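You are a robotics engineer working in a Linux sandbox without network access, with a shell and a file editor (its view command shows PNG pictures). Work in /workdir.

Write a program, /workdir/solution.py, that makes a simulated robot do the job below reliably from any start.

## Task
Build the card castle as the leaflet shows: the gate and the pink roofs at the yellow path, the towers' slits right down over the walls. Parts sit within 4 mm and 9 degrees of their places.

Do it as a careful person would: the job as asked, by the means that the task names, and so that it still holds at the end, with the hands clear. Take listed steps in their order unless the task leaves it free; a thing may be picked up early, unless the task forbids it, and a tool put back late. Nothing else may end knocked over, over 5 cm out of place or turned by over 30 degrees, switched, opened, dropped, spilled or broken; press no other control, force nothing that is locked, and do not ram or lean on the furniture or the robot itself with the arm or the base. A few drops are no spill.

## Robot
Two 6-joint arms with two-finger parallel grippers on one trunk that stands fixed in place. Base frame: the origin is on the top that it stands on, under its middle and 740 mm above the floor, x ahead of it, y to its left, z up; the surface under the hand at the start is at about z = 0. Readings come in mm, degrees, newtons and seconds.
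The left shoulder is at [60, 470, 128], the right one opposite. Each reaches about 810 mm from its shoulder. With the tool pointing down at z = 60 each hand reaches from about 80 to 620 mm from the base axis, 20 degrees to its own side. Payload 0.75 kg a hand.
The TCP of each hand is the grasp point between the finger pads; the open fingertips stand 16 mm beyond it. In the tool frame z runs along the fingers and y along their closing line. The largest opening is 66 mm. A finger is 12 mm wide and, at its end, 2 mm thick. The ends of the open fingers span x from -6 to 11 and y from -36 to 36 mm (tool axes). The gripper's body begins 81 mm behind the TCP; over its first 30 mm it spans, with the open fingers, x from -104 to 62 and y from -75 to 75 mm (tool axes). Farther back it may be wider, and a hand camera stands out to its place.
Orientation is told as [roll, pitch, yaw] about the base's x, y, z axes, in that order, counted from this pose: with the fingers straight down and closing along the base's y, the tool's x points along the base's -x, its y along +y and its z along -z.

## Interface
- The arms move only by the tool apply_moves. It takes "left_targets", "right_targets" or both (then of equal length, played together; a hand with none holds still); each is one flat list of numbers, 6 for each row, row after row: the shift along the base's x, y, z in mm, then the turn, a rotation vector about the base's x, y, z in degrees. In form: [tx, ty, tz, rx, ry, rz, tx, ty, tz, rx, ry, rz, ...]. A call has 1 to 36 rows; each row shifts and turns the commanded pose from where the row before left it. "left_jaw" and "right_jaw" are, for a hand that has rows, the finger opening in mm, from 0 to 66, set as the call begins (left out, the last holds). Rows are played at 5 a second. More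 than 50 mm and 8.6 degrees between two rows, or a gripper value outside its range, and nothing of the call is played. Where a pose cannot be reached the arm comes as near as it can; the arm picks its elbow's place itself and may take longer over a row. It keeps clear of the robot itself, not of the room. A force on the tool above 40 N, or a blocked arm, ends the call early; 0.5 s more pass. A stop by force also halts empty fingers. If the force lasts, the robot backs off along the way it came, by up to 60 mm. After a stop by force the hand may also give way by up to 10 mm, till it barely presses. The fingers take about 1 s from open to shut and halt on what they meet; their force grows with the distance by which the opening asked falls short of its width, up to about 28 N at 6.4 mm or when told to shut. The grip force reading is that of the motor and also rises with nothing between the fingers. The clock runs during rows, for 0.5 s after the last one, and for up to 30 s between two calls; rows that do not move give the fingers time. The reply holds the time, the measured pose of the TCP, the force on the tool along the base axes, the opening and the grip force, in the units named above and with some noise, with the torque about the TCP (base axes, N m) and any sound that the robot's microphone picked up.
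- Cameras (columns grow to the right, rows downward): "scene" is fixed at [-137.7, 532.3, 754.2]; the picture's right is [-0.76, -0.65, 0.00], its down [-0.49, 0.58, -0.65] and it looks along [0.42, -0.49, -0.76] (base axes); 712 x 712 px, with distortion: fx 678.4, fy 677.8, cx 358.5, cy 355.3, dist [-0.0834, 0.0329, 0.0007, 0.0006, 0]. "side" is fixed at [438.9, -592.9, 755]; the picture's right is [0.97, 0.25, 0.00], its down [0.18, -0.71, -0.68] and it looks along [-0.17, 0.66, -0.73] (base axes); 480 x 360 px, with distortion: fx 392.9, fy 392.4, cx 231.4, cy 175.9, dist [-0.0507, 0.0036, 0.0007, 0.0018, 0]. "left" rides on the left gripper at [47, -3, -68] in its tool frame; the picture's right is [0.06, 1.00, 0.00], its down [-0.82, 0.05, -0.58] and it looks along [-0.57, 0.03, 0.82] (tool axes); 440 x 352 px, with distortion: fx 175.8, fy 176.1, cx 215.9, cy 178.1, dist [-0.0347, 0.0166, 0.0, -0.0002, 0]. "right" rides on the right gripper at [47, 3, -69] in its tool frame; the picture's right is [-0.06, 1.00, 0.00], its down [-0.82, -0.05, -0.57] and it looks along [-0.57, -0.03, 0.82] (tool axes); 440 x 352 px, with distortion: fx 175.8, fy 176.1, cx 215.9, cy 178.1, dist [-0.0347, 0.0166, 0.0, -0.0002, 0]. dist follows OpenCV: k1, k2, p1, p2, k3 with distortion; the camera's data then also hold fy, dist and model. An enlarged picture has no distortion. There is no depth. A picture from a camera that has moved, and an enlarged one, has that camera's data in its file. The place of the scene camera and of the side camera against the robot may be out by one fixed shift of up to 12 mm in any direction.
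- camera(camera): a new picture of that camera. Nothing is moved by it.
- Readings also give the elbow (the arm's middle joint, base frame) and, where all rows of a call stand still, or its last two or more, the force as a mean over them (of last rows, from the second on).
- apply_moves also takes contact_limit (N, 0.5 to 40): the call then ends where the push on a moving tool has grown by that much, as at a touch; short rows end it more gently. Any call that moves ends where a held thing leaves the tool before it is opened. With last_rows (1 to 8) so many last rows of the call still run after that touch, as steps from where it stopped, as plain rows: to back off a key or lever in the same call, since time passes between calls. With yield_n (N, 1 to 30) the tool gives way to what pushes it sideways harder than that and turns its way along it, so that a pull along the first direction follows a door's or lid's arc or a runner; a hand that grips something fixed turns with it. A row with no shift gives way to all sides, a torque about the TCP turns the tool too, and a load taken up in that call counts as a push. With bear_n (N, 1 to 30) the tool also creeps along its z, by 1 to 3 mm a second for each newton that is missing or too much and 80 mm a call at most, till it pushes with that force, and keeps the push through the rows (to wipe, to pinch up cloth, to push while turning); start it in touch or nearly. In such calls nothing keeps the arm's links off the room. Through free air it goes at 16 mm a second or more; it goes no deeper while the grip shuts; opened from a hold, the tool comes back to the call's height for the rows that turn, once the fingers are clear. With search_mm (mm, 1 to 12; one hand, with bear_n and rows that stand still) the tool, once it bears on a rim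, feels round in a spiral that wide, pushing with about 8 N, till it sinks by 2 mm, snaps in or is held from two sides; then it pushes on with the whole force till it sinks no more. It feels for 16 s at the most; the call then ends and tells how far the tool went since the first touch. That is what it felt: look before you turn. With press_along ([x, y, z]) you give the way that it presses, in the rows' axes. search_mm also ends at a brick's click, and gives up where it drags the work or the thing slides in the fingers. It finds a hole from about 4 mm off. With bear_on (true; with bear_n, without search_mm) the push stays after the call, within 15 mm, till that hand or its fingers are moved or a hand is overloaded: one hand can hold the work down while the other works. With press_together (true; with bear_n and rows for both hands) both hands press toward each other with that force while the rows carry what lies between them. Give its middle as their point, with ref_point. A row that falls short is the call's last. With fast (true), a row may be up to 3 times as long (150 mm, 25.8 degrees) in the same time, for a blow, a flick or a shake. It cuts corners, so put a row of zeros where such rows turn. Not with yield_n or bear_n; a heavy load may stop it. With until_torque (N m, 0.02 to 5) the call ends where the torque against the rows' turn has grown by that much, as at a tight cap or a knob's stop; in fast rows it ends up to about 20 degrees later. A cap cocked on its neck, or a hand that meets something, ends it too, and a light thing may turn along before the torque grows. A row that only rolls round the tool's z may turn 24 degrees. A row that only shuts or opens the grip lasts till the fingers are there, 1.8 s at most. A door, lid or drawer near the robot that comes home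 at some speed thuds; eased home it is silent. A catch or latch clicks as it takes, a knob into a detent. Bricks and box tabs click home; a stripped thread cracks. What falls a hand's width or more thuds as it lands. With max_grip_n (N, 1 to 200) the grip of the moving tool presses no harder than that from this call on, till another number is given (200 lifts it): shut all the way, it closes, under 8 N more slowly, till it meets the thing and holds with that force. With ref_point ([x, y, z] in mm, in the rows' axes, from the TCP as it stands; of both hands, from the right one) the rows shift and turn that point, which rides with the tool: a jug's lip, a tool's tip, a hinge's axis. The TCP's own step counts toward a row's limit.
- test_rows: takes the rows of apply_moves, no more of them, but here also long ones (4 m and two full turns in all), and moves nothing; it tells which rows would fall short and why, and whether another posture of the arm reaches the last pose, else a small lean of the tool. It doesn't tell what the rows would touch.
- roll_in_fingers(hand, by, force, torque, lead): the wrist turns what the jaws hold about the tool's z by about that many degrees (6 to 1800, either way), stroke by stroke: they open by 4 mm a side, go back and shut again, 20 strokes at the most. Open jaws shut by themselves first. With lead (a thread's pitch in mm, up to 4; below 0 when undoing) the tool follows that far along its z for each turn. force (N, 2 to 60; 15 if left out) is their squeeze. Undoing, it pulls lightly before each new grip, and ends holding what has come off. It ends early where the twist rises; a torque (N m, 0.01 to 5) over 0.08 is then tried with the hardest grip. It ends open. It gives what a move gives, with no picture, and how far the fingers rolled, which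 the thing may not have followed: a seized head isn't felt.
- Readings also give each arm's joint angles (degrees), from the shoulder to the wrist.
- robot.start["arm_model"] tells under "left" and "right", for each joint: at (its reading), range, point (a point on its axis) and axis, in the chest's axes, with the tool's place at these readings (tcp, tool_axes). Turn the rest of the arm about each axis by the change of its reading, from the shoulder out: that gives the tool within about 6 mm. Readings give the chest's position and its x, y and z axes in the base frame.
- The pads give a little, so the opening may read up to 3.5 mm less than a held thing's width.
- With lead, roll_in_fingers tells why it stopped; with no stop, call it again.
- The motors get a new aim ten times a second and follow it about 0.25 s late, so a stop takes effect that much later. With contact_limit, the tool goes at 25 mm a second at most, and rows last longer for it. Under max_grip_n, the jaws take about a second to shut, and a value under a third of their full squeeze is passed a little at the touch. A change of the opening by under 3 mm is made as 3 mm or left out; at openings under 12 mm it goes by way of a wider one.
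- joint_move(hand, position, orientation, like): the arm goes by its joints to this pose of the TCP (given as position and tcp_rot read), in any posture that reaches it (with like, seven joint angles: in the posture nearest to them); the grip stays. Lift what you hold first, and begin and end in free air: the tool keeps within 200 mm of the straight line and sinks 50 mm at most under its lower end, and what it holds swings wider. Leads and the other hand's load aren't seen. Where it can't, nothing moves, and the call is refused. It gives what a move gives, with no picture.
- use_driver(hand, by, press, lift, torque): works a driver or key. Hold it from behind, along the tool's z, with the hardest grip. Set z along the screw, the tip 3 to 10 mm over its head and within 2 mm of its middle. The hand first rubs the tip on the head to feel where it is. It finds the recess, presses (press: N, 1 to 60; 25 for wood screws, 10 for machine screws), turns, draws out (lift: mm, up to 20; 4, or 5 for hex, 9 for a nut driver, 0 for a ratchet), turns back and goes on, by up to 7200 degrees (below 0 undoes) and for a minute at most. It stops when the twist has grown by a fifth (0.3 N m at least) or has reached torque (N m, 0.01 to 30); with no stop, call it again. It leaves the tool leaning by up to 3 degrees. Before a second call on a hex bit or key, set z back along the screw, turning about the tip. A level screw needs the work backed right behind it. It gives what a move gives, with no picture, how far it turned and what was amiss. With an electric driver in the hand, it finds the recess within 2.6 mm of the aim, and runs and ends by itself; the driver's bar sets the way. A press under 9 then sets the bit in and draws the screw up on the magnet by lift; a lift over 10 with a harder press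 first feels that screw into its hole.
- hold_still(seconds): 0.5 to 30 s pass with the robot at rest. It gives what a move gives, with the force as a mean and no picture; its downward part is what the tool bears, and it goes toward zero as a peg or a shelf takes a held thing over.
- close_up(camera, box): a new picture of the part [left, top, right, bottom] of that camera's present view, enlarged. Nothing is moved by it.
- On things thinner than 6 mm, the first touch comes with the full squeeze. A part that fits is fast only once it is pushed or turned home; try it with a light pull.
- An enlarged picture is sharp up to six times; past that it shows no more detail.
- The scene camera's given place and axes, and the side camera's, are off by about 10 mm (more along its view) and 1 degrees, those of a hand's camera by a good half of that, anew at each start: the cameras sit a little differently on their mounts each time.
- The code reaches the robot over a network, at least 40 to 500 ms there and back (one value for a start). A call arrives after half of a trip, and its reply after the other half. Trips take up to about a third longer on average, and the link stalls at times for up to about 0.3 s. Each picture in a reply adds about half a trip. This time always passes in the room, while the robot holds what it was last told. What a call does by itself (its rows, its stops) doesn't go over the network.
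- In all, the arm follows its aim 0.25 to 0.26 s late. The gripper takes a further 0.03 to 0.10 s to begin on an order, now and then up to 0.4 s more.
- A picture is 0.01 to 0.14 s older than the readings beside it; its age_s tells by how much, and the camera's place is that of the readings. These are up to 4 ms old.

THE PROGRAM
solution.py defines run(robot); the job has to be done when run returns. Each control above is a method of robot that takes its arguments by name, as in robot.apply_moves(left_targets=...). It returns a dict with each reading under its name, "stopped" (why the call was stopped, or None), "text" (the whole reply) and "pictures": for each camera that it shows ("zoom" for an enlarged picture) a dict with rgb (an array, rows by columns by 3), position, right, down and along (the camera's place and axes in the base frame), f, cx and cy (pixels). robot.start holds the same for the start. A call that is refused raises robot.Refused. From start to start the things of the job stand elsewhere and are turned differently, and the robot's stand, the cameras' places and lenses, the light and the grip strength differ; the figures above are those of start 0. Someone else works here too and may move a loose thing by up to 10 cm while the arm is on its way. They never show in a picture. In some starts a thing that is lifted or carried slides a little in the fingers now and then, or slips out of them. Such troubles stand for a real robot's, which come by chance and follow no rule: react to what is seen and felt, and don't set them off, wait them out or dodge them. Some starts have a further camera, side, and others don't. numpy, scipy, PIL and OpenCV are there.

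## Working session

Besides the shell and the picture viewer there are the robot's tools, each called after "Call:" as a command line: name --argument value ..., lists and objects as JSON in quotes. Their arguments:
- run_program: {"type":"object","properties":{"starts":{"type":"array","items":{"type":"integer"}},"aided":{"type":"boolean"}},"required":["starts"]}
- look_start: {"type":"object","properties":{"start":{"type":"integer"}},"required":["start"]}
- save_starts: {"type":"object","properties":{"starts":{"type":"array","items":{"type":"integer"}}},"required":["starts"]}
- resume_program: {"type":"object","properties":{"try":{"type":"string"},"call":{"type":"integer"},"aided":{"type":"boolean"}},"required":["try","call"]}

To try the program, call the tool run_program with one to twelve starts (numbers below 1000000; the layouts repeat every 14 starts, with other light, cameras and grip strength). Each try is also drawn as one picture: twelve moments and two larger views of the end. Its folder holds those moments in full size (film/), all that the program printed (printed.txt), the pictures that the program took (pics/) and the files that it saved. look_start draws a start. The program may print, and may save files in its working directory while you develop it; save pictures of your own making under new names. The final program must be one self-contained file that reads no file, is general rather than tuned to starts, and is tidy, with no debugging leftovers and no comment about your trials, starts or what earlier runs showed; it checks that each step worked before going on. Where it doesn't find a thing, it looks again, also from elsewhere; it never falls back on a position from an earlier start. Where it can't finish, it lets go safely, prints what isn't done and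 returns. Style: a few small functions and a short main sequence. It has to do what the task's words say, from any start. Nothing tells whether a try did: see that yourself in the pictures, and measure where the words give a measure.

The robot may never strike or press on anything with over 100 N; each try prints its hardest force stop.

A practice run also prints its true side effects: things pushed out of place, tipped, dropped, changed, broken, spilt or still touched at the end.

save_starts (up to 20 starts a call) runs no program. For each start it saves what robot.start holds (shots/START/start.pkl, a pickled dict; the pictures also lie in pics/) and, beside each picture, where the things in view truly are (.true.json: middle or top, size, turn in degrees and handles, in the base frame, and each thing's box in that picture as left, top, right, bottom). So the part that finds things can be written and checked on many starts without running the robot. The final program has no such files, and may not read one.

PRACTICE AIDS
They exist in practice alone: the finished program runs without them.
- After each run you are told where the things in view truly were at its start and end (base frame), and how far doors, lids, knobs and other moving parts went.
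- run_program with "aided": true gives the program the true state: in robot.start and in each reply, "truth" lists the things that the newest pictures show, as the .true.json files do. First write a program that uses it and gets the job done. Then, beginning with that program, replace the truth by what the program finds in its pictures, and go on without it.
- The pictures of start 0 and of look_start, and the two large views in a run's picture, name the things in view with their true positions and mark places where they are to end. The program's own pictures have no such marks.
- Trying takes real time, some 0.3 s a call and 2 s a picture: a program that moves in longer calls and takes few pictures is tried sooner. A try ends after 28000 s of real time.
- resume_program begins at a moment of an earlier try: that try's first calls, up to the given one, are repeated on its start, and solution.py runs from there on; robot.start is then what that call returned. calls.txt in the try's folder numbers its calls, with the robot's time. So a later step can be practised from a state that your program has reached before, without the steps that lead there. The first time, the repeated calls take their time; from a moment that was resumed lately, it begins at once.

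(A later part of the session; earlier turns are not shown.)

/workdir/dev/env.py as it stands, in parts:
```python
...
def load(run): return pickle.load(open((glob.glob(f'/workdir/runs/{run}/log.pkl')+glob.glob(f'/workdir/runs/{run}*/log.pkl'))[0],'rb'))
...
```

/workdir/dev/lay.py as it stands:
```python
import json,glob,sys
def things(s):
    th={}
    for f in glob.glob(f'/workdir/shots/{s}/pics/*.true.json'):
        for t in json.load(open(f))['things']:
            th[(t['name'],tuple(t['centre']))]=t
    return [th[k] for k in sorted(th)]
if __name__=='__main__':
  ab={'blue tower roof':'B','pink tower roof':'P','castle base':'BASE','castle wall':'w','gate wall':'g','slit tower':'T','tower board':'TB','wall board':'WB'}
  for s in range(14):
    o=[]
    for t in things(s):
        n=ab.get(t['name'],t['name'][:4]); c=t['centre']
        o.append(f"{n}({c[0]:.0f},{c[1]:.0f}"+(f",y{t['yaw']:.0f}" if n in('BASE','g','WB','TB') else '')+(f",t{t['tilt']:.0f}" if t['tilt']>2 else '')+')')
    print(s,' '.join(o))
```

```bash
cd /workdir; cat src/f_see.py
```

```text
# ---------------------------------------------------------------- finding everything on the table

class Votes:
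    """For points in the room over the table, how well all pictures agree that a kind of part is there."""

    CELL, LOW, SHAPE = 6.0, np.array([-138.0, -498, -6]), np.array([108, 167, 31])

    def __init__(self, views, known):
        cells = (grid(*map(np.arange, self.SHAPE)) * self.CELL + self.LOW).astype(np.float32)
        channels = [kind.paints for kind in KINDS] + [("table",), ("wood",)]
        sums = np.zeros((len(cells), len(channels) + 2), np.float32)
        for view in views:
            like = {paint: likeness(view.colour, paint) for paint in PAINTS}
            *layers, ground, solid = (np.max([like[paint] for paint in paints], axis=0) for paints in
                                      channels + [("table", "wood", "green"), ("white", "lilac", "hole")])
            layers += [cv2.erode(ground * (1 - solid), np.ones((2, 2))), np.ones_like(ground)]
            ahead = np.flatnonzero(unit(cells - np.float32(view.eye)) @ np.float32(view.pose[:3, 2]) > 0.5)
            column, row = np.clip(view.project(cells[ahead]).round().astype(int), 0, view.size - 1).T
            telling = view.arm.clear.copy()
            for part in known:
                corners = apply(part.pose, part.kind.coarse)
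                if ((corners - view.eye) @ view.pose[:3, 2]).min() > 20:
                    cv2.fillConvexPoly(telling, cv2.convexHull(view.project(corners).round().astype(np.int32)), 0)
            sums[ahead] += (np.dstack(layers) * telling[..., None])[row, column]
        *shares, empty = (sums[:, :-1] / (sums[:, -1:] + 1)).T.reshape(-1, *self.SHAPE)
        self.shares = {kind: share * np.exp(-6 * empty) for kind, share in zip(KINDS, shares)}
        self.cells, self.grounds = cells.reshape(*self.SHAPE, 3), {1: shares[-2][..., 1], 2: shares[-1][..., 2]}

    def flat_spots(self):
        """Points with bare table or board all round them."""
        disc = cv2.getStructuringElement(cv2.MORPH_ELLIPSE, (11, 11))
        return np.concatenate([self.cells[:, :, level][cv2.erode(share, disc, borderValue=0) > 0.4]
                               for level, share in self.grounds.items()])

    def at(self, kind, points):
        index = np.moveaxis((points - self.LOW) / self.CELL, -1, 0)
        return map_coordinates(self.shares[kind], index, order=1, mode="nearest")

    def erase(self, kind, pose, margin):
        """Take back the votes in and round a part."""
        near = np.linalg.norm(self.cells - pose[:3, 3], axis=-1) < 120
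        self.shares[kind][near] *= outside(kind.hull, apply(inv(pose), self.cells[near])) > margin

    def scattered(self, kind, upright, rng, count=4000):
        """Random poses, standing or fallen, whose middles lie where the votes stand out."""
        share, (x, _, z) = self.shares[kind].astype(float), np.moveaxis(self.cells, -1, 0)
        salience = np.clip(gaussian_filter(share, 1.2) - gaussian_filter(share, 5), 1e-6, None) ** 2
        salience *= (np.abs(x - 175) < 250) & (np.abs(z - 7 - kind.top / 2) < 7 if upright else z < 110)
        tilts = rng.choice([0] if upright else [20, 45, 70, 90, 90, 90, 120], count)
        poses = np.tile(np.eye(4), (count, 1, 1))
        poses[:, :3, :3] = spin(2, rng.uniform(0, 360, count)) @ spin(1, tilts) @ spin(2, rng.uniform(0, 360, count))
        poses[:, :3, 3] = rng.choice(self.cells.reshape(-1, 3), count, p=salience.ravel() / salience.sum())
        return poses @ frame(at=-kind.top / 2 * Z)

    def search(self, kind, probes, poses, freedom, rng):
        """By random steps from some poses, the one at which a shape stands out best."""
        inner, outer, outward = probes
        middle = inner.mean(0)
        for size in np.geomspace(1, 0.15, 12):
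            within, without = (poses[:, None, :3, 3] + points @ np.swapaxes(poses[:, :3, :3], 1, 2)
                               for points in (inner, outer))
            open_air = poses[:, 2, :3] @ outward.T > -0.4
            merits = ((self.at(kind, within) * (within[..., 2] > -2)).mean(1)
                      - (self.at(kind, without) * open_air).sum(1) / open_air.sum(1))
            order = np.argsort(-merits)[:400]
            middles = within[order].mean(1)
            betters = np.triu(np.linalg.norm(middles[:, None] - middles, axis=2) < 40).sum(0)
            best = poses[order[betters < 4][:20]]
            poses = np.tile(best, (16, 1, 1))
            steps = rng.normal(0, size, (len(poses), 6)) * freedom * (np.arange(len(poses)) >= len(best))[:, None]
            poses[:, :3, 3] += poses[:, :3, :3] @ middle + steps[:, :3]
            poses[:, :3, :3] = Rotation.from_rotvec(steps[:, 3:], degrees=True).as_matrix() @ poses[:, :3, :3]
            poses[:, :3, 3] -= poses[:, :3, :3] @ middle
        return best[0]


def probes_of(kind, rng, count=130):
    """Points just inside a part, points a little way outside it, and the outward direction at those."""
    points = rng.uniform(kind.cloud.min(0) - 12, kind.cloud.max(0) + 12, (8000, 3))
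    height = outside(kind.hull, points)
    inner, outer = points[np.abs(height + 3) < 3.5][:count], points[np.abs(height - 8) < 3][:count]
    return inner, outer, kind.hull[(outer @ kind.hull[:, :3].T + kind.hull[:, 3]).argmax(1), :3]


def views_of(views, point, count=6):
    """The views that show a point largest."""
    def shows(view):
        pixels = view.project(point + 25 * np.r_[np.eye(3), -np.eye(3)])
        clear = view.holds(pixels) if view.close else view.sample(pixels, view.arm.clear)
        return (point - view.eye) @ view.pose[:3, 2] > 0 and clear.mean() > 0.8

    return sorted(filter(shows, views), key=lambda view: np.linalg.norm(point - view.eye) / view.focal[0])[:count]


def find_leaflet(views, votes, rng):
    """The pose of the leaflet, as a thing to keep clear of: a white slope with green in its pictures."""
    inner = grid([16, 30], np.arange(-200, 201, 20), [12])
    outer = np.r_[grid([-8], np.arange(-200, 201, 20), [12]), grid(np.arange(16, 40, 4), [-226, 226], [12, 18])]
    best = 3, None
    for ahead in (0, 180):
        poses = np.array([frame((ahead + turn) * Z) @ frame(at=[far, aside, 0]) for turn, far, aside in
                          grid(np.arange(-28, 29, 4), np.arange(50, 480, 10), np.arange(-200, 201, 25))])
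        pose = votes.search(TOWER, (inner, outer, 0 * outer), poses, [5, 15, 0, 0, 0, 2], rng)
        near, green = views_of(views, pose[:3, 3], 12), 0
        for view in near:
            pixels = view.project(apply(pose, Table.LEAFLET_CLOUD))
            green += (likeness(view.sample(pixels), "green") > 0.5) @ view.sample(pixels, view.arm.clear) / len(near)
        if green > best[0]:
            best = green, fit_model(near, LEAFLET, pose, [6, 10, 1, 0.5, 0.5, 2], reaches=(10, 6, 4)).pose
    return best[1]


def find_slits(table, views, tower):
    """The tower's pose, turned about its axis or end over end till slits and windows lie where it is dark."""
    turns, heights = grid(np.arange(0, 360, 4), np.arange(5.5, 90, 4)).reshape(90, -1, 2).transpose(2, 0, 1)
    outward, scenery = spin(2, turns)[..., 0], table.scenery(but=tower)
    marks = (((np.abs(wrap(turns)) < 5) | (np.abs(turns - 90) < 5)) & (heights < SLIT_TOP)
             | (np.abs(turns - 225) < 14) & (np.abs(np.abs(heights - 55) - 17) < 8))
    darkness = np.zeros(turns.shape)
    for view in views:
        pose = fit_model([view], TUBE, tower.pose, [2, 2, 2, 1, 1, 1], scenery, (4, 3)).pose
        points = apply(pose, TOWER_RADIUS * outward + heights[..., None] * Z)
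        rays, pixels = unit(points - view.eye), view.project(points)
        first = cast_rays([(TUBE, pose), *scenery, *view.hand], view.eye, rays.reshape(-1, 3))[0].reshape(turns.shape)
        seen = (first == 0) & view.holds(pixels) & ((rays @ pose[:3, :3] * outward).sum(-1) < -0.25)
        light = view.sample(pixels)[..., 0] * seen
        dark = np.clip(np.sort(light, axis=1)[:, -3:-2] - light, 0, 0.8) * seen
        darkness += (np.max([0.8 * np.roll(dark, 1, 0), dark, 0.8 * np.roll(dark, -1, 0)], axis=0) - 0.25) * seen
    choices = [(np.sum(np.roll(marks[::way, ::way], step + (way < 0), 0) * darkness), step, way)
               for step in range(90) for way in (1, -1)]
    merit, step, way = max(choices)
    log("slits", merit, max(m for m, s, w in choices if w != way or abs(wrap(4 * (s - step))) > 20), step, way)
    return tower.pose @ frame(4 * step * Z) @ (np.eye(4) if way > 0 else frame(180 * X, TOWER_TOP * Z))


def confirm(table, views, part, doubt):
    """Fit a part to the pictures from its rough pose, trying the poses in which it would look much the same."""
    kind, scenery, rough = part.kind, table.scenery(but=part), TUBE if part.kind is TOWER else part.kind.solids
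    fit = fit_model(views, rough, part.pose, doubt, scenery, (16, 8, 4) if views and views[0].close else (10, 6, 4))
    for view in views:
        if view.close:  # it shows more than the arm knows of its own pose
            view.move(fit.pose @ inv(fit_model([view], rough, fit.pose, [2, 2, 2, 0.5, 0.5, 0.5], scenery).pose))
    part.pose = fit.pose
    if fit.share > 0.25 and kind is TOWER:
        part.pose = find_slits(table, views, part)
    for _ in range(2 if fit.share > 0.25 and kind is WALL else 0):
        part.pose = max((fit_model(views, kind.solids, part.pose @ change, doubt / 2, scenery, (4,))
                         for change in WALL_LOOKALIKES[:5 if part.tilt < 20 else None]),
                        key=lambda fit: fit.count * fit.share).pose
    fit = fit_model(views, kind.solids, part.pose, doubt, scenery, (6, 4, 3))
    part.pose = fit.pose
    return fit


def is_same(part, other):
    """Whether two parts of a kind are really one."""
    across = np.abs(apply(inv(part.pose) @ other.pose, other.kind.coarse)[:, 1]).mean()
    apart = np.linalg.norm(part.middle - other.middle)
    return part.kind is other.kind and (apart < 50 and across < 6 if part.kind is WALL else apart < 15)


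def overlaps(table, part):
    """Whether a part would reach into the table top, the base or another part."""
    points = apply(part.pose, part.kind.coarse)
    hulls = [(other.kind.hull, other.pose) for other in table.parts] + [(BASE[0].planes, table.base)]
    return (points[:, 2].min() < -7 or any(is_same(other, part) for other in table.parts)
            or any((outside(hull, apply(inv(pose), points)) < -5).mean() > 0.03 for hull, pose in hulls))


def guesses_for(table, votes, kind):
    """Rough poses, one by one, at which a missing part may be: standing ones first, then those that lie anyhow."""
    share, rng, tried = votes.shares[kind], table.rng, []
    for name, places in table.work_left()[:1]:
        if table.built() and name == kind.name:
            yield from (table.base @ PLACES[place] @ lean for place in places for lean in kind.leans)
    for upright, tries in ((True, 3 + kind.number), (False, 12)):
        votes.shares[kind] = share.copy()
        for _ in range(tries):
            for part in table.parts:
                if part.kind is WALL is kind and part.place is None and part.tilt < 9 and part not in tried:
                    tried.append(part)
                    yield from (part.pose @ frame(at=side * RACK_PITCH * Y) for side in (-1, 1))
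                if part.kind is kind:
                    votes.erase(kind, part.pose, 15)
            freedom = [6, 6, 0, 0, 0, 10] if upright else [6, 6, 6, 10, 10, 10]
            pose = votes.search(kind, probes_of(kind, rng), votes.scattered(kind, upright, rng), freedom, rng)
            yield pose
            votes.erase(kind, pose, 0)
    for wall, side, tilt in itertools.product(table.of_kind(WALL) * (kind is WALL), (-1, 1), (15, 25, 38, 55)):
        if wall.tilt < 12:  # leaning against another wall
            yield wall.pose @ frame(side * tilt * X, side * (3 + 60 * np.sin(np.radians(tilt))) * Y)


def find_parts(table, views, votes):
    """Add the parts that the table lacks, as far as the pictures show them; those that need a closer look."""
    possible, doubtful = outside(BASE[0].planes, apply(inv(table.base), votes.cells)) > 4, []
    if table.leaflet is not None:
        cells = apply(inv(table.leaflet), votes.cells)
        possible &= (cells[..., 0] < 0.47 * cells[..., 2]) | (np.abs(cells[..., 1]) > 230)
    for kind in KINDS:
        votes.shares[kind] *= possible
        for pose in guesses_for(table, votes, kind) if len(table.of_kind(kind)) < kind.number else []:
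            part = Part(kind, pose)
            if any(is_same(other, part) for other in table.parts):
                continue
            doubt = [10, 10, 3, 1.5, 1.5, 15] if kind is WALL and part.tilt < 10 else [10, 10, 10, 15, 15, 15]
            fit = confirm(table, views_of(views, part.middle), part, np.array(doubt))
            good = fit.share > (0.48 if kind is WALL and part.tilt < 10 else 0.58) and fit.count > 60 and not overlaps(table, part)
            log("  found" if good else "  not", kind.name, part.middle.round(), round(part.tilt), 0, fit.share, fit.count)
            if good:
                table.parts.append(part)
                if kind is TOWER or fit.share < 0.6 or part.tilt > 30 or table.is_on_base(part):
                    doubtful.append(part)
                if len(table.of_kind(kind)) == kind.number:
                    break
    return doubtful


def door_darkness(table, views, wall):
    """By how much the wall's faces are darker where a gate has its door than to the sides of that."""
    points, lights = apply(wall.pose, grid([-30, -7, 7, 30], [0], [18, 22, 26])), []
    for view in views_of(views, wall.middle, 10):
        scene = [(WALL.solids, wall.pose), *table.scenery(but=wall)]
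        number = cast_rays(scene, view.eye, unit(points - view.eye))[0].reshape(4, 3)
        light = view.sample(view.project(points))[:, 0].reshape(4, 3)
        if abs(unit(wall.middle - view.eye) @ wall.pose[:3, 1]) > 0.15:
            lights += list(([1, -1, -1, 1] @ light / 2)[(number == 0).all(0)])
    return np.median(lights) if lights else 0.0
```

```bash
cd /workdir; cat src/g_act.py src/h_main.py; cat dev/hdr.py dev/x6.py
```

```text
# ---------------------------------------------------------------- moving about and looking closely

def travel(table, arm, goal, **options):
    """Move the hand, with the part that it holds, to the goal by a free way."""
    balls = hand_balls(arm.opening)
    if arm.part:
        balls = np.r_[balls, np.insert(apply(arm.held, arm.part.kind.coarse), 3, 3.0, axis=1)]
    route = plan_route(arm, goal, table.obstacles(arm.part), balls)
    if route is None:
        raise Trouble("there is no free way")
    arm.follow(route, **options)


def park(table, arms, but=None):
    """Take the open hands out of the way, to where their cameras see the castle from two corners."""
    for arm in sorted(arms, key=lambda arm: arm.pose[1, 3] * arm.side):
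        goal = arm.stance(350, 280, 270, -125, -30)
        if arm is not but and np.linalg.norm(gap(arm.pose, goal)[:3]) > 30:
            travel(table, arm, goal, jaw=66)


def refit(table, views, part, doubt, guesses=None, reaches=(14, 8, 4, 3)):
    """Correct a part's pose from pictures, starting from the best of some guesses; whether it was seen."""
    scenery = table.scenery(but=part)
    fits = [fit_model(views, part.kind.solids, guess, doubt, scenery, reaches)
            for guess in ([part.pose] if guesses is None else guesses)]
    fit = max(fits, key=lambda fit: fit.count * fit.share)
    log("refit", part.name, gap(part.pose, fit.pose), fit.share, [int(f.count) for f in fits][:3], *[shot(view, part.kind.solids, fit.pose, scenery) for view in views])
    seen = fit.share > 0.5 and fit.count > 30
    if seen:
        part.pose = fit.pose
    return seen


def refit_base(table, view, doubt=(3, 3, 1.5, 0.3, 0.3, 1)):
    """Correct the poses of the base and of all that is built on it; whether it was seen."""
    fit = fit_model([view], BASE, table.base, doubt, table.scenery(base=False), (10, 5, 3))
    log("base", gap(table.base, fit.pose), fit.share, fit.count, shot(view, BASE, fit.pose, table.scenery(base=False)))
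    seen = fit.share > 0.5 and fit.count > 40
    if seen:
        table.move_base(fit.pose)
    return seen


def refit_castle(table, view, place):
    """Correct the castle's pose by the base or, at a roof's place, by the tower under it; whether that was seen."""
    if place < 8:
        return refit_base(table, view)
    tower, = table.supports(place)
    known = tower.pose
    seen = refit(table, [view], tower, [3, 3, 2, 0.3, 0.3, 1], reaches=(12, 6, 3))
    change, tower.pose = tower.pose @ inv(known), known
    table.move_base(change @ table.base)
    return seen


def align(table, view):
    """Correct a picture's pose so that it shows the base where that is known to be; whether it shows it."""
    known = table.base
    seen = refit_base(table, view, (6, 6, 4, 1, 1, 1.5))
    view.move(known @ inv(table.base))
    table.move_base(known)
    return seen


def inspect(table, arms):
    """Look at the castle with both parked hands; whether its uppermost parts sit in their places."""
    park(table, arms)
    views = [arm.look(apply(table.base, 60 * Z), 300) for arm in arms]
    if not any(refit_base(table, view, (6, 6, 4, 1, 1, 1.5)) for view in views):
        return False
    views, built = [view for view in views if align(table, view)], table.built()
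    for part in sorted(built, key=lambda part: -part.place):
        guesses = table.base @ PLACES[part.place] @ part.kind.leans
        seen = refit(table, views, part, [1, 1, 1, 1.5, 1.5, 1.5], guesses, (5, 3))
        log("   built", part.name, part.place, gap(PLACES[part.place], inv(table.base) @ part.pose), truth_of(part))
        covered = any(part in table.supports(other.place) for other in table.built())
        if not covered and not (seen and table.is_seated(part, part.place)):
            part.place, part.suspect = None, True
    return table.built() == built


def walk_round(table, arms, point, count=3):
    """Enlarged pictures of a point, taken aslant from sides that lie as far apart as can be."""
    obstacles, balls, views, turns = table.obstacles(), hand_balls(66), [], []
    choices = [(arm, turn, pointing(point, turn, -40) @ frame(at=[-15, 0, -150]))
               for arm in arms for turn in range(0, 360, 15)]
    choices = [(arm, turn, pose) for arm, turn, pose in choices
               if arm.leeway(raised(pose, (0, 60))).min() > 3 and clearance(obstacles, pose[None], balls) > 15]
    for _ in range(count if choices else 0):
        arm, turn, pose = max(choices, key=lambda choice: min([120] + [abs(wrap(choice[1] - done)) for done in turns])
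                              + point[1] * choice[0].side / 10)
        park(table, arms, but=arm)
        travel(table, arm, pose)
        views.append(arm.look(point, 170))
        turns.append(turn)
    return views


# ---------------------------------------------------------------- taking a part and putting it down

GRIP = 6  # newtons


def settle(arm, held, goal, within):
    """Correct the hand's pose till the point that it carries rests at the goal."""
    for _ in range(8):
        miss = gap(arm.pose @ held, goal)
        if np.hypot(*miss[:2]) < within and abs(miss[2]) < 2 * within:
            return
        arm.glide(goal @ inv(held), 3)


def lower(arm, start, goal):
    """Lower the hand in short steps till it is there or is held up; how far it then is above the goal."""
    way, lags = gap(start, goal), [0.0]
    count = int(-way[2] / 3) + 1
    for share in [*np.arange(1, count + 1) / count, 1, 1]:
        aim = nudged(start, way * share)
        arm.glide(aim, 1.5)
        lags.append(-gap(arm.pose, aim)[2])
        if min(lags[-2:]) > 3.5 or gap(arm.pose, goal)[2] > -0.8:
            break
    return -gap(arm.pose, goal)[2]


def pick(table, move):
    """Take the part and lift it."""
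    arm, part, grasp = move.arm, move.part, move.grasp
    travel(table, arm, shifted(part.pose @ grasp, 55 * Z), jaw=part.kind.gape)
    guesses = [shifted(part.pose, by) for by in grid([0, -7, 7], [0, -7, 7], [0])]
    if not refit(table, [arm.look(part.middle, 140)], part, [5, 5, 3, 2, 2, 4], guesses):
        raise Trouble(f"a {part.name} isn't where it was")
    arm.glide(shifted(part.pose @ grasp, 12 * Z), 8)
    settle(arm, inv(grasp), shifted(part.pose, 12 * Z), 1.5)
    if not refit(table, [arm.look(part.middle, 140)], part, [5, 5, 3, 2, 2, 4]):
        raise Trouble(f"a {part.name} isn't where it was")
    settle(arm, inv(grasp), shifted(part.pose, 10 * Z), 1.5)
    if lower(arm, shifted(part.pose @ grasp, 10 * Z), shifted(part.pose @ grasp, -2 * move.grazing * Z)) > 3 + 3 * move.grazing:
        raise Trouble("the fingers met something")
    arm.set_jaw(0, rows=8, max_grip_n=GRIP)
    log("gripped", arm.opening, arm.grip, gap(arm.pose, part.pose @ grasp))
    arm.part, arm.held, part.place = part, inv(arm.pose) @ part.pose, None
    arm.glide(shifted(arm.pose, 18 * Z), 3)
    arm.glide(shifted(arm.pose, 30 * Z), 8)
    check_hold(table, arm)


def watch(arm):
    """An enlarged picture of the held part's lower end and what is round it."""
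    view = arm.look(apply(arm.pose @ arm.held, 0.3 * arm.part.kind.top * Z), 150)
    arm.part.pose = arm.pose @ arm.held
    return view


def is_holding(arm):
    return arm.part is not None and abs(arm.opening - arm.part.kind.width + 1) < 5


def check_hold(table, arm):
    """See how the part sits in the fingers, where it may have swung or slid."""
    if not is_holding(arm):
        raise Trouble(f"the {arm.part.name} isn't in the fingers")
    view, pivot = watch(arm), frame(at=[3.5, 0, 13])
    guesses = [shifted(arm.pose @ pivot @ frame(swing * Y) @ inv(pivot) @ arm.held, -slide * Z)
               for swing in range(-60, 61, 6) for slide in (0, 6, 12)]
    if not any(refit(table, [view], arm.part, [3, 3, 3, 4, 4, 4], poses) for poses in (None, guesses)):
        raise Trouble(f"the {arm.part.name} has slipped")
    arm.held = inv(arm.pose) @ arm.part.pose


def entry_offset(table, place):
    """By how much the tops of the parts that a place's part meets are off their places, in the base's axes."""
    offset = np.zeros(3)
    for part in table.supports(place):
        pose, seat = inv(table.base) @ part.pose, PLACES[part.place]
        if part.kind is WALL:
            top = apply(PLACES[place], WALL_SHOULDER * Z)
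            offset += pose[:3, 1] * ((pose[:3, 3] - top) @ pose[:3, 1]) * [1, 1, 0]
        else:
            offset += apply(pose, TOWER_TOP * Z) - apply(seat, TOWER_TOP * Z)
    return offset


def insert(table, arm, place, seat):
    """Lower the held part into its seat, looking after each step; whether it went in."""
    part, offset = arm.part, entry_offset(table, place)
    for number, (height, share) in enumerate(part.kind.way_in):
        for push in range(3):
            aim = table.base @ shifted(seat, height * Z + share * offset)
            arm.glide(aim @ inv(arm.held), 1.5 if number else 4)
            if number == 0:
                settle(arm, arm.held, aim, 0.8)
            view = watch(arm)
            refit_castle(table, view, place)
            seen = refit(table, [view], part, [2, 2, 2, 3, 3, 3])
            miss = gap(part.pose, table.base @ shifted(seat, height * Z + share * offset))
            log("  insert", height, miss, arm.opening)
            if not seen or np.hypot(*miss[3:5]) > 4.5 or (push == 2 and miss[2] < -3):
                return False
            if miss[2] > (-3 if height else -1.2):
                break
    return True


def let_go(arm):
    arm.set_jaw(arm.part.kind.gape, rows=4)
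    arm.part = None
    arm.glide(shifted(arm.pose, 15 * Z), 3)
    arm.glide(shifted(arm.pose, 35 * Z), 10)


def build_in(table, arm, place):
    """Carry the held part to its place in the castle and put it in."""
    part, kind = arm.part, arm.part.kind
    for attempt in range(5):
        goal = easiest_goal(table, arm, table.seats(kind, place))
        if goal is None:
            raise Trouble(f"the {part.name} sits badly in the fingers")
        seat = inv(table.base) @ goal
        travel(table, arm, table.base @ shifted(seat, (kind.entry + 15) * Z + entry_offset(table, place)) @ inv(arm.held))
        check_hold(table, arm)
        seen = [refit_castle(table, arm.look(), place)]
        view = arm.look(apply(table.base @ seat, kind.entry * Z), 110)
        seen += [refit(table, [view], under, [1, 1, 1, 1, 1, 1], reaches=(8, 4, 3)) for under in table.supports(place)]
        if not any(seen):
            raise Trouble("the castle isn't where it was")
        log("offset", entry_offset(table, place))
        if insert(table, arm, place, seat):
            part.place = place
            return let_go(arm)
        arm.glide(shifted(arm.pose, (kind.entry + 15 - gap(table.base @ seat, arm.pose @ arm.held)[2]) * Z), 3)
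        check_hold(table, arm)
    raise Trouble(f"the {part.name} doesn't go in")


def set_down(table, arm, goal):
    """Leave the held part on the table."""
    travel(table, arm, shifted(goal, 35 * Z) @ inv(arm.held))
    with contextlib.suppress(Trouble):
        check_hold(table, arm)
    start = shifted(goal, 10 * Z) @ inv(arm.held)
    arm.glide(start, 4)
    lower(arm, start, goal @ inv(arm.held))
    arm.part.pose = goal
    let_go(arm)


def make_move(table, arms):
    """Build the next part in, or first move one that is in the way or lies badly."""
    move = next(filter(None, possible_moves(table, arms)), None)
    if move is None:
        raise Trouble(f"no {table.work_left()[0][0]} can be taken")
    log("== move", move.part.name, move.part.middle.round(), move.place, move.goal[:3, 3].round(), move.arm.name, move.cost, np.degrees(np.arctan2(move.grasp[2, 0], -move.grasp[2, 2])), len(REC))
    park(table, arms, but=move.arm)
    move.part.suspect = True
    pick(table, move)
    if move.place is None:
        set_down(table, move.arm, move.goal)
    else:
        build_in(table, move.arm, move.place)
        if not inspect(table, arms):
            raise Trouble("not all that is built sits in its place")
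    move.part.suspect = False


def free_hand(table, arms, arm):
    """After trouble, put down what the hand still holds, open it and raise it."""
    if is_holding(arm):
        goal = easiest_goal(table, arm, *resting_poses(table, arms, arm.part))
        if goal is not None:
            with contextlib.suppress(Trouble):
                set_down(table, arm, goal)
    if is_holding(arm):
        height = apply(arm.pose @ arm.held, arm.part.kind.cloud)[:, 2].min()
        lower(arm, arm.pose, shifted(arm.pose, -max(height - 3, 1) * Z))
    arm.set_jaw(min(66, arm.opening + 8), rows=3)
    arm.part = None
    arm.glide(shifted(arm.pose, np.clip(200 - arm.pose[2, 3], 0, 80) * Z), 6)


# ---------------------------------------------------------------- looking over the table, and the job itself

PATIENCE = 7  # how many troubles to bear at one stage of the castle

# Stances (x, y, z, turn, lean) to take pictures from; the low ones are for the empty base only.
REST = 280, 450, 300, 0, 0
HIGH_TOUR = [(330, 420, 290, -140, -5), (340, 260, 290, -175, -10), (330, 90, 290, -160, 0),
             (350, 280, 270, -125, -30), (330, 130, 290, -60, 0), (250, 330, 300, -20, -5), (200, 150, 300, 0, -10),
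             (220, 130, 280, 65, -10), (160, 210, 290, 90, -5), (150, 260, 280, -140, -15)]
LOW_TOUR = [(210, 400, 300, -90, 0), (210, 290, 300, -90, 10), (200, 300, 260, -180, 0), (200, 150, 260, -180, 0),
            (170, 0, 190, -180, -25), (190, -20, 180, -90, -25), (210, 170, 290, -90, 10), (140, 20, 180, 0, 30),
            (190, -10, 180, 30, 18)]


def tour(arm, stances, jitter=np.zeros(5)):
    views = []
    for stance in stances:
        with contextlib.suppress(Trouble):
            arm.swing(arm.stance(*stance + jitter))
        views.append(arm.look())
    arm.swing(arm.stance(*REST))
    return views


def get_bearings(table, arms):
    """Calibrate cameras and arms on the base; the pictures taken for that."""
    views = []
    for arm in arms:
        x, y, z = arm.pose[:3, 3]
        arm.glide(shifted(arm.pose, [min(x, 330) - x, 0, max(0, 280 - z) * (abs(y) > 200)]), 40)
        arm.swing(arm.stance(*REST), jaw=66)
    for arm in arms:
        for stance in LOW_TOUR[:4]:
            arm.swing(arm.stance(*stance))
            if calibrate_camera(arm):
                break
        own = tour(arm, LOW_TOUR) + tour(arm, HIGH_TOUR)
        calibrate_colours(arm, own)
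        views += own
    table.base = calibrate_arms(arms, views)
    return views


def look_again(table, arms):
    """New pictures of the whole table, from stances a little off the earlier ones."""
    inspect(table, arms)
    for arm in arms:
        arm.swing(arm.stance(*REST), jaw=66)
    jitter = table.rng.uniform([-10, 0, 0, -15, -6], [10, 25, 15, 15, 6])
    views = [view for arm in arms for view in tour(arm, HIGH_TOUR, jitter)]
    near, scenery = views_of(views, table.base[:3, 3], 8), table.scenery(base=False)
    fit = fit_model(near, BASE, table.base, [6, 6, 2, 0.3, 0.3, 2], scenery, (10, 5, 3))
    log("base again", gap(table.base, fit.pose), fit.share)
    if fit.share < 0.55:
        fits = [fit_model(near, BASE, found.pose, [9, 9, 9, 3, 3, 3]) for found in map(find_base, near) if found]
        if not fits:
            raise Trouble("the base isn't seen")
        fit = max(fits, key=lambda fit: fit.count)
        fit.pose = path_first(fit.pose, views)
    table.move_base(fit.pose)
    return views


def study(table, arms, views, part):
    """Look closely at a part that the pictures leave in doubt, and drop it if it isn't there."""
    close = walk_round(table, arms, part.middle)
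    for view in close if table.is_on_base(part) else []:
        align(table, view)
    views += close
    before = part.pose  # dev
    fit = confirm(table, close or views_of(views, part.middle), part, np.array([8, 8, 8, 8, 8, 8]))
    log("study", part.name, part.middle.round(), gap(before, fit.pose), fit.share, *[shot(view, part.kind.solids, fit.pose, table.scenery(but=part)) for view in close])
    part.suspect = False
    if fit.share < 0.45:
        table.parts.remove(part)


def take_stock(table, arms, views):
    """Find out from the pictures where every part is, and which ones sit in their places."""
    log("survey", snapshot(table, views))
    doubtful = []
    for part in table.loose():
        fit = fit_model(views_of(views, part.middle), part.kind.solids, part.pose, [4, 4, 4, 3, 3, 3],
                        table.scenery(but=part), (4, 3))
        log("known", part.name, part.middle.round(), gap(part.pose, fit.pose), fit.share)
        if fit.share < 0.45 or np.abs(gap(part.pose, fit.pose)).max() > 10:
            table.parts.remove(part)
        elif fit.share < 0.6 or part.suspect:
            doubtful.append(part)
    votes = Votes(views, table.parts)
    if table.leaflet is None:
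        table.leaflet = find_leaflet(views, votes, table.rng)
    for part in doubtful + find_parts(table, views, votes):
        study(table, arms, views, part)
    walls = table.of_kind(WALL)
    if walls and not any(wall.gate for wall in walls):
        darkness = [door_darkness(table, views, wall) for wall in walls]
        log("doors", darkness)
        walls[np.argmax(darkness)].gate = max(darkness) > 0.3
    if table.spots is None:
        spots = votes.flat_spots()
        in_rack = [np.abs(apply(inv(wall.pose), spots)[:, :2]) < [70, 45] for wall in walls]
        table.spots = spots[~np.any([near.all(1) for near in in_rack], axis=0)] if walls else spots
    for name, places in table.work_left():
        for part, place in itertools.product(table.loose(), places):
            if part.name == name and table.is_seated(part, place):
                part.place = place
    log("stock", [(p.name, p.middle.round(), round(p.tilt), p.place) for p in table.parts], len(table.spots))


def run(robot):
    table, arms = Table(), [Arm(robot, name) for name in ("left", "right")]
    troubles = []  # for each, how many parts had been built in
    while troubles.count(len(table.built())) < PATIENCE:
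        try:
            take_stock(table, arms, get_bearings(table, arms) if table.base is None else look_again(table, arms))
            if len(table.parts) < len(PLACES) and len(troubles) < 2:
                raise Trouble("not all parts are seen")
            while table.work_left():
                make_move(table, arms)
            if not inspect(table, arms):
                raise Trouble("not all that is built sits in its place")
            print("The castle is built.")
            return
        except (Trouble, robot.Refused) as trouble:
            print(f"Looking again: {trouble}.")
            log("!! TROUBLE", trouble, len(REC))
            troubles.append(len(table.built()))
            for arm in arms:
                with contextlib.suppress(Trouble, robot.Refused):
                    free_hand(table, arms, arm)
    print("Not done:", ", ".join(f"{len(places)} x {name}" for name, places in table.work_left()) or "the last check")


import pickle, time as _time
np.set_printoptions(suppress=True, precision=2, linewidth=200)
_LOG = open("log.txt", "w")
_T0 = _time.time()
REC, START = [], []


def log(*a):
    print("%5.0f" % (_time.time() - _T0), *[str(round(float(x), 2) if isinstance(x, (float, np.floating)) else x).replace("np.float64", "").replace("array", "") for x in a], file=_LOG, flush=True)


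class Spy:
    def __init__(s, robot):
        s.robot, s.start, s.Refused, s.truth = robot, robot.start, robot.Refused, robot.start.get("truth")
        START.append(dict(robot.start)); SPY.append(s)

    def __getattr__(s, name):
        def call(**kw):
            r = getattr(s.robot, name)(**kw)
            s.truth = r.get("truth") or s.truth
            REC.append((name, kw, r))
            return r
        return call


def dump(**kw):
    pickle.dump(dict(rec=REC, start=START[0], **kw), open("log.pkl", "wb"))


SHOTS, SPY = [], []


def shot(view, solids, pose, others=()):
    names = {id(k.solids): n for n, k in dict(WALL=WALL, TOWER=TOWER, BLUE=BLUE, PINK=PINK).items()}
    names[id(BASE)] = "BASE"
    SHOTS.append(dict(pic=view.picture, pose=view.pose, hand=view.hand[0][1], opening=view.arm.opening, cast=view.arm.cast.copy(), items=[(names[id(solids)], pose)],
                      others=[(names[id(s)], T) for s, T in others if id(s) in names], truth=SPY[0].truth))
    return "#%d" % (len(SHOTS) - 1)


SURVEYS = []


def snapshot(table, views):
    SURVEYS.append(dict(base=table.base, leaflet=table.leaflet, spots=table.spots, call=len(REC), parts=[(p.kind.name, p.pose, p.gate, p.place, p.suspect) for p in table.parts],
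                        clear={v.arm.side: v.arm.clear for v in views}, calib={v.arm.side: (v.arm.offsets, v.arm.mount, v.arm.cast) for v in views},
                        views=[dict(pic=v.picture, pose=v.pose, hand=v.hand[0][1], opening=66, cast=v.arm.cast.copy(), side=v.arm.side) for v in views],
                        truth=[t for _, _, r in REC[-45:] for t in r.get("truth") or []]))
    return len(SURVEYS) - 1


def truth_of(part):
    T = [t for t in SPY[0].truth or [] if part.name.split()[0] in t["name"] and ("roof" in t["name"]) == ("roof" in part.name) and "board" not in t["name"]]
    if T:
        t = min(T, key=lambda t: np.linalg.norm(t["centre"] - part.middle))
        return t["centre"], t["yaw"], t["tilt"]


PATIENCE = 3
_run, TABLES = run, []
_ti = Table.__init__
def _init(s): _ti(s); TABLES.append(s)
Table.__init__ = _init


def run(robot):
    try:
        _run(Spy(robot))
    except BaseException:
        import traceback; log(traceback.format_exc()); print(traceback.format_exc())
    dump(shots=SHOTS, surveys=SURVEYS)
```

```bash
cd /workdir; python3 dev/lay.py | cut -c1-400; cat dev/p1.py dev/p2.py dev/det.py dev/lg.sh
```

```text
0 B(202,112,t13) B(353,271) BASE(216,-49,y-91) w(215,-263) w(260,-262) w(350,-261) g(305,-262,y91) P(207,243) P(331,156) T(10,195,t90) T(107,293) T(125,-329) T(158,-217) TB(219,214,y92) WB(235,-263,y91)
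1 B(28,-286) B(133,-218) BASE(210,-4,y-92) cast(443,-105) w(10,200) w(100,200) w(145,200) coin(330,-695) g(55,200,y-90) P(44,-201) P(153,-305) T(239,270) T(257,141) T(307,-313,t58) T(309,-152,t90) TB(125,-260,y-101)
2 B(25,-323) B(129,-187) BASE(160,-30,y-90) cast(438,-56) w(-4,220) w(85,212) w(130,208) coin(330,-695) g(40,216,y-95) P(7,-214) P(135,-324) T(138,78,t75) T(211,-174) T(211,283) T(318,-292,t90) TB(110,-258,y-89)
3 B(26,-288) B(152,-215) BASE(201,-26,y-92) cast(443,-65) w(-1,220) w(89,216) w(134,214) coin(330,-695) g(44,218,y-93) P(36,-179) P(142,-301) T(201,281) T(209,144) T(248,-195) T(273,-325) TB(147,-258,y-97)
4 B(2,-288) B(125,-120,t21) BASE(182,39,y-89) w(-10,262) w(80,255) w(125,252) coin(330,-645) g(35,258,y-94) P(3,-152) P(117,-260) T(160,359,t9) T(186,-257) T(232,218) T(244,-189) TB(122,-217,y-96)
5 B(-8,-290) B(125,-167) BASE(166,21,y-87) cast(470,-90) w(10,251) w(99,259) w(144,263) coin(330,-645) g(54,255,y-85) P(13,-168) P(136,-308,t17) T(189,336) T(195,246) T(217,-368,t90) T(320,-85,t90) TB(125,-210,y-90)
6 B(16,-285,t17) B(153,-163) BASE(166,26,y-90) w(29,265) w(119,264) w(164,264) coin(330,-645) g(74,264,y-90) P(20,-148) P(140,-248) T(209,192) T(217,312) T(256,-259) T(258,-146) TB(147,-205,y-98) WB(144,264,y-90)
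7 B(171,227) B(284,319) BASE(192,28,y79) w(155,-200) w(200,-200) w(290,-200) g(245,-200,y90) P(178,326) P(299,231) T(-42,274,t90) T(37,-135) T(43,233) T(101,-330) TB(173,270,y88) WB(175,-200,y90)
8 B(-17,-288,t17) B(143,-200) BASE(169,-32,y-93) w(32,182) w(122,187) w(167,189) coin(330,-695) g(77,184,y-87) P(6,-196) P(166,-272) T(216,168) T(235,-191) T(236,327) T(248,-318) TB(137,-263,y-93) WB(147,188,y-87)
9 B(-17,-263,t18) B(150,-190) BASE(181,2,y-93) w(42,208) w(132,213) w(177,215) coin(330,-645) g(87,210,y-87) P(21,-141) P(136,-275) T(198,372) T(213,-270) T(265,186) T(275,-210) TB(143,-232,y-99) WB(157,214,y-87)
10 B(14,-282) B(148,-222) BASE(184,-7,y-91) cast(461,-93) w(42,218) w(132,211) w(177,208) g(87,215,y-94) P(0,-174,t20) P(145,-345) T(217,152) T(224,-122,t78) T(226,-305) T(236,273) TB(144,-264,y-95) WB(157,210,y-94)
11 B(2,-330) B(105,-212) BASE(173,-42,y85) w(-7,201) w(83,202) w(128,202) coin(330,-695) g(38,201,y-90) P(7,-256) P(104,-298) T(168,-290) T(190,285) T(204,160) T(212,-204) TB(104,-255,y-91) WB(108,202,y-90)
12 B(4,-257) B(125,-167) BASE(160,20,y-90) cast(432,4) w(6,235) w(95,243) w(140,247) coin(330,-645) g(51,239,y-85) P(44,-112,t17) P(125,-253) T(198,-82,t75) T(227,173) T(228,409,t90) T(251,-370,t90) TB(125,-210,y-90)
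13 B(3,-309) B(134,-193) BASE(184,-36,y-91) cast(509,-66) w(11,210) w(101,206) w(146,204) coin(330,-695) g(56,208,y-92) P(22,-195) P(134,-275) T(212,-214) T(219,276) T(255,-325) T(360,99,t90) TB(135,-256,y-88)
exec(open('/workdir/dev/d2.py').read().split("def one")[0])
class R:
    Refused=KeyError
    def __init__(s,n): s.start=pickle.load(open(f'/workdir/shots/{n}/start.pkl','rb'))
    def joint_move(s,**k): raise KeyError
def one(s):
    tb=Table(); _,V,tb.base,T=survey(f'017_start{s}'); arms=[Arm(R(0),n) for n in('left','right')]; clear(_,V)
    vo=getvotes(s,V); tb.leaflet=find_leaflet(V,vo,tb.rng)
    tb.parts=[Part({k.name:k for k in KINDS}[n],p) for n,p in pickle.load(open(f'/tmp/tb_{s}.pkl','rb'))]
    W=tb.of_kind(WALL); max(W,key=lambda w:door_darkness(tb,V,w)).gate=True
    spots=vo.flat_spots(); tb.spots=spots[~np.any([(np.abs(apply(inv(w.pose),spots)[:,:2])<[70,45]).all(1) for w in W],axis=0)]
    out=[]; t0=time.time()
    while tb.work_left() and len(out)<22:
        m=next(filter(None,possible_moves(tb,arms)),None)
        if m is None: out.append('NONE'); break
        lean=np.degrees(np.arctan2(m.grasp[2,0],-m.grasp[2,2]))
        out.append(f"{m.part.name[0]}{m.place if m.place is not None else '[t%.0f>%.0f,%.0f,t%.0f]'%(m.part.tilt,*m.goal[:2,3],angle(m.goal[:3,2],Z))}{m.arm.name[0]}{m.cost:.0f}/{lean:.0f}"+'G'*int(m.grazing)+'L'*int(m.part.tilt>30))
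        m.part.pose,m.part.place=m.goal,m.place
    return f"{s} {len(tb.spots)} "+' '.join(out)+f" {time.time()-t0:.0f}s"
if __name__=='__main__':
    with Pool(2) as P: print(*P.map(one,eval(sys.argv[1]),1),sep='\n')
exec(open('/workdir/dev/p1.py').read().split("def one(s):\n    tb=Table(); _")[0])
st=R(0).start; m=st['arm_model']['left']; print([(j['at'],j['range']) for j in (m['joints'] if 'joints' in m else m) if isinstance(j,dict)])
for s in (0,7,5):
    tb=Table(); _,V,tb.base,T=survey(f'017_start{s}'); arms=[Arm(R(0),n) for n in('left','right')]; clear(_,V)
    vo=getvotes(s,V); tb.leaflet=find_leaflet(V,vo,tb.rng)
    tb.parts=[Part({k.name:k for k in KINDS}[n],p) for n,p in pickle.load(open(f'/tmp/tb_{s}.pkl','rb'))]
    for p in tb.parts:
      if p.kind is TOWER and p.tilt>60:
        print(s,p.middle,p.pose[:3,2],tb.is_on_base(p)); ob=tb.obstacles(p); rows=[]
        for a in arms:
          for z in (15,30,47,65,80):
            for turn in range(0,360,5):
              G=np.array([g[0] for g in pinches((0,0,z),12,[turn],range(-150,151,10))]); P=p.pose@G; lw=a.leeway(raised(P,(0,50))).min(0)
              for l,T,w in zip(range(-150,151,10),P,lw):
                if w>.5 and T[2,2]<-.3:
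                  b=hand_balls(54); rows.append((round(abs(np.degrees(np.arcsin(T[2,1])))),a.name[0],z,l,round(w,1),round(clearance(ob,T[None],b)[0],1),round(clearance(ob,T[None],b[b[:,2]<5])[0],1)))
        rows=[r for r in rows if r[-1]>0]
        for z in (15,30,47,65,80): print('  ',sorted(r for r in rows if r[2]==z)[:4])
exec(open('/workdir/dev/shots.py').read().split("if __name__")[0])
import json,os
KN={'castle wall':WALL,'gate wall':WALL,'slit tower':TOWER,'blue tower roof':BLUE,'pink tower roof':PINK}
class FakeArm:
    def __init__(s,side): s.side=side; s.cast=np.zeros(2)
def survey(run):
    f=f'/tmp/sv_{run}.pkl'
    if not os.path.exists(f):
        d=load(run); th={}
        for _,_,r in [(0,0,d['start'])]+d['rec']:
            for t in r.get('truth') or []: th[t['name'],tuple(np.round(np.array(t['centre'])/20))]=t
        pickle.dump(dict(shots=d['shots'],base=d['base'],truth=list(th.values())),open(f,'wb'))
    d=pickle.load(open(f,'rb')); arms=FakeArm(1),FakeArm(-1); V=[]
    for k,s in enumerate(d['shots']):
        v=shot_view(s); v.arm=arms[(k//9 if k<18 else (k-18)//10)]; v.opening=s['opening']; v.close=False; V.append(v)
    return arms,V,d['base'],d['truth']
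STARTS=[0,1,2,4,5,7,8,10,11,12,13,20]
#!/bin/bash
# short view of a run's log
for r in "$@"; do for d in /workdir/runs/$r*; do echo "### $d"; grep -E "== move|!!|study|doors|Error|File |costs|base again|calibration|fingers|${PAT:-zzzz}" $d/log.txt | cut -c1-${W:-150}; tail -1 $d/log.txt | cut -c1-100; done; done
```

```bash
cd /workdir; python3 - <<'E'
import pickle
s=pickle.load(open('shots/7/start.pkl','rb'))
import json
print(json.dumps(s['arm_model']['left'])[:2500])
E
ls shots/7 shots/7/pics 2>/dev/null
```

```text
{"at": [-0.41, -15.82, 0.0, 102.51, -0.17, 94.05, -0.47], "range": [[-175.0, 175.0], [-104.0, 70.0], [0.0, 0.0], [2.0, 178.0], [-175.0, 175.0], [-105.0, 126.0], [-175.0, 175.0]], "point": [[60.0, 470.0, -48.0], [60.0, 470.0, 0.0], [60.0, 470.0, 0.0], [35.5, 469.8, 304.9], [235.2, 471.3, 316.4], [335.0, 472.0, 322.2], [333.6, 472.3, 217.5]], "axis": [[0.0, 0.0, -1.0], [-0.0072, 1.0, 0.0], [0.0, 0.0, 0.0], [-0.0072, 1.0, 0.0], [-0.9983, -0.0072, -0.0577], [-0.0074, 1.0, 0.0029], [0.0129, -0.0028, 0.9999]], "slides": [false, false, false, false, false, false, false], "tcp": [332.5, 472.5, 122.5], "tool_axes": [[-0.9999, -0.0001, 0.0121], [0.0, 1.0, 0.0028], [-0.0121, 0.0028, -0.9999]]}
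shots/7:
pics
start.pkl

shots/7/pics:
000_left.json
000_left.png
000_left.true.json
000_right.json
000_right.png
000_right.true.json
000_scene.json
000_scene.png
000_scene.true.json
000_side.json
000_side.png
000_side.true.json
```

```bash
cd /workdir; python3 - <<'E'
from PIL import Image
a=Image.open('shots/7/pics/000_scene.png'); b=Image.open('shots/0/pics/000_scene.png')
c=Image.open('shots/7/pics/000_side.png').resize((712,534)); d=Image.open('shots/0/pics/000_side.png').resize((712,534))
m=Image.new('RGB',(1424,712+534)); m.paste(a,(0,0)); m.paste(b,(712,0)); m.paste(c,(0,712)); m.paste(d,(712,712)); m.save('/tmp/a.png')
E
grep -l "test_rows" dev/*.py; grep -rh "test_rows" runs/*/calls.txt | head -5; ls runs | head -20
```

```text
dev/e3.py
dev/e4.py
51 48.7 s test_rows
52 48.9 s test_rows
4 6.3 s test_rows
5 6.5 s test_rows
6 6.7 s test_rows
002_start1
003_start3
004_start0
004_start3
004_start6
005_start3
006_start3
007_start3
008_start3
009_start0
009_start1
009_start10
009_start12
009_start2
009_start4
010_start3
011_start3
012_start3
013_start3
014_start6
```

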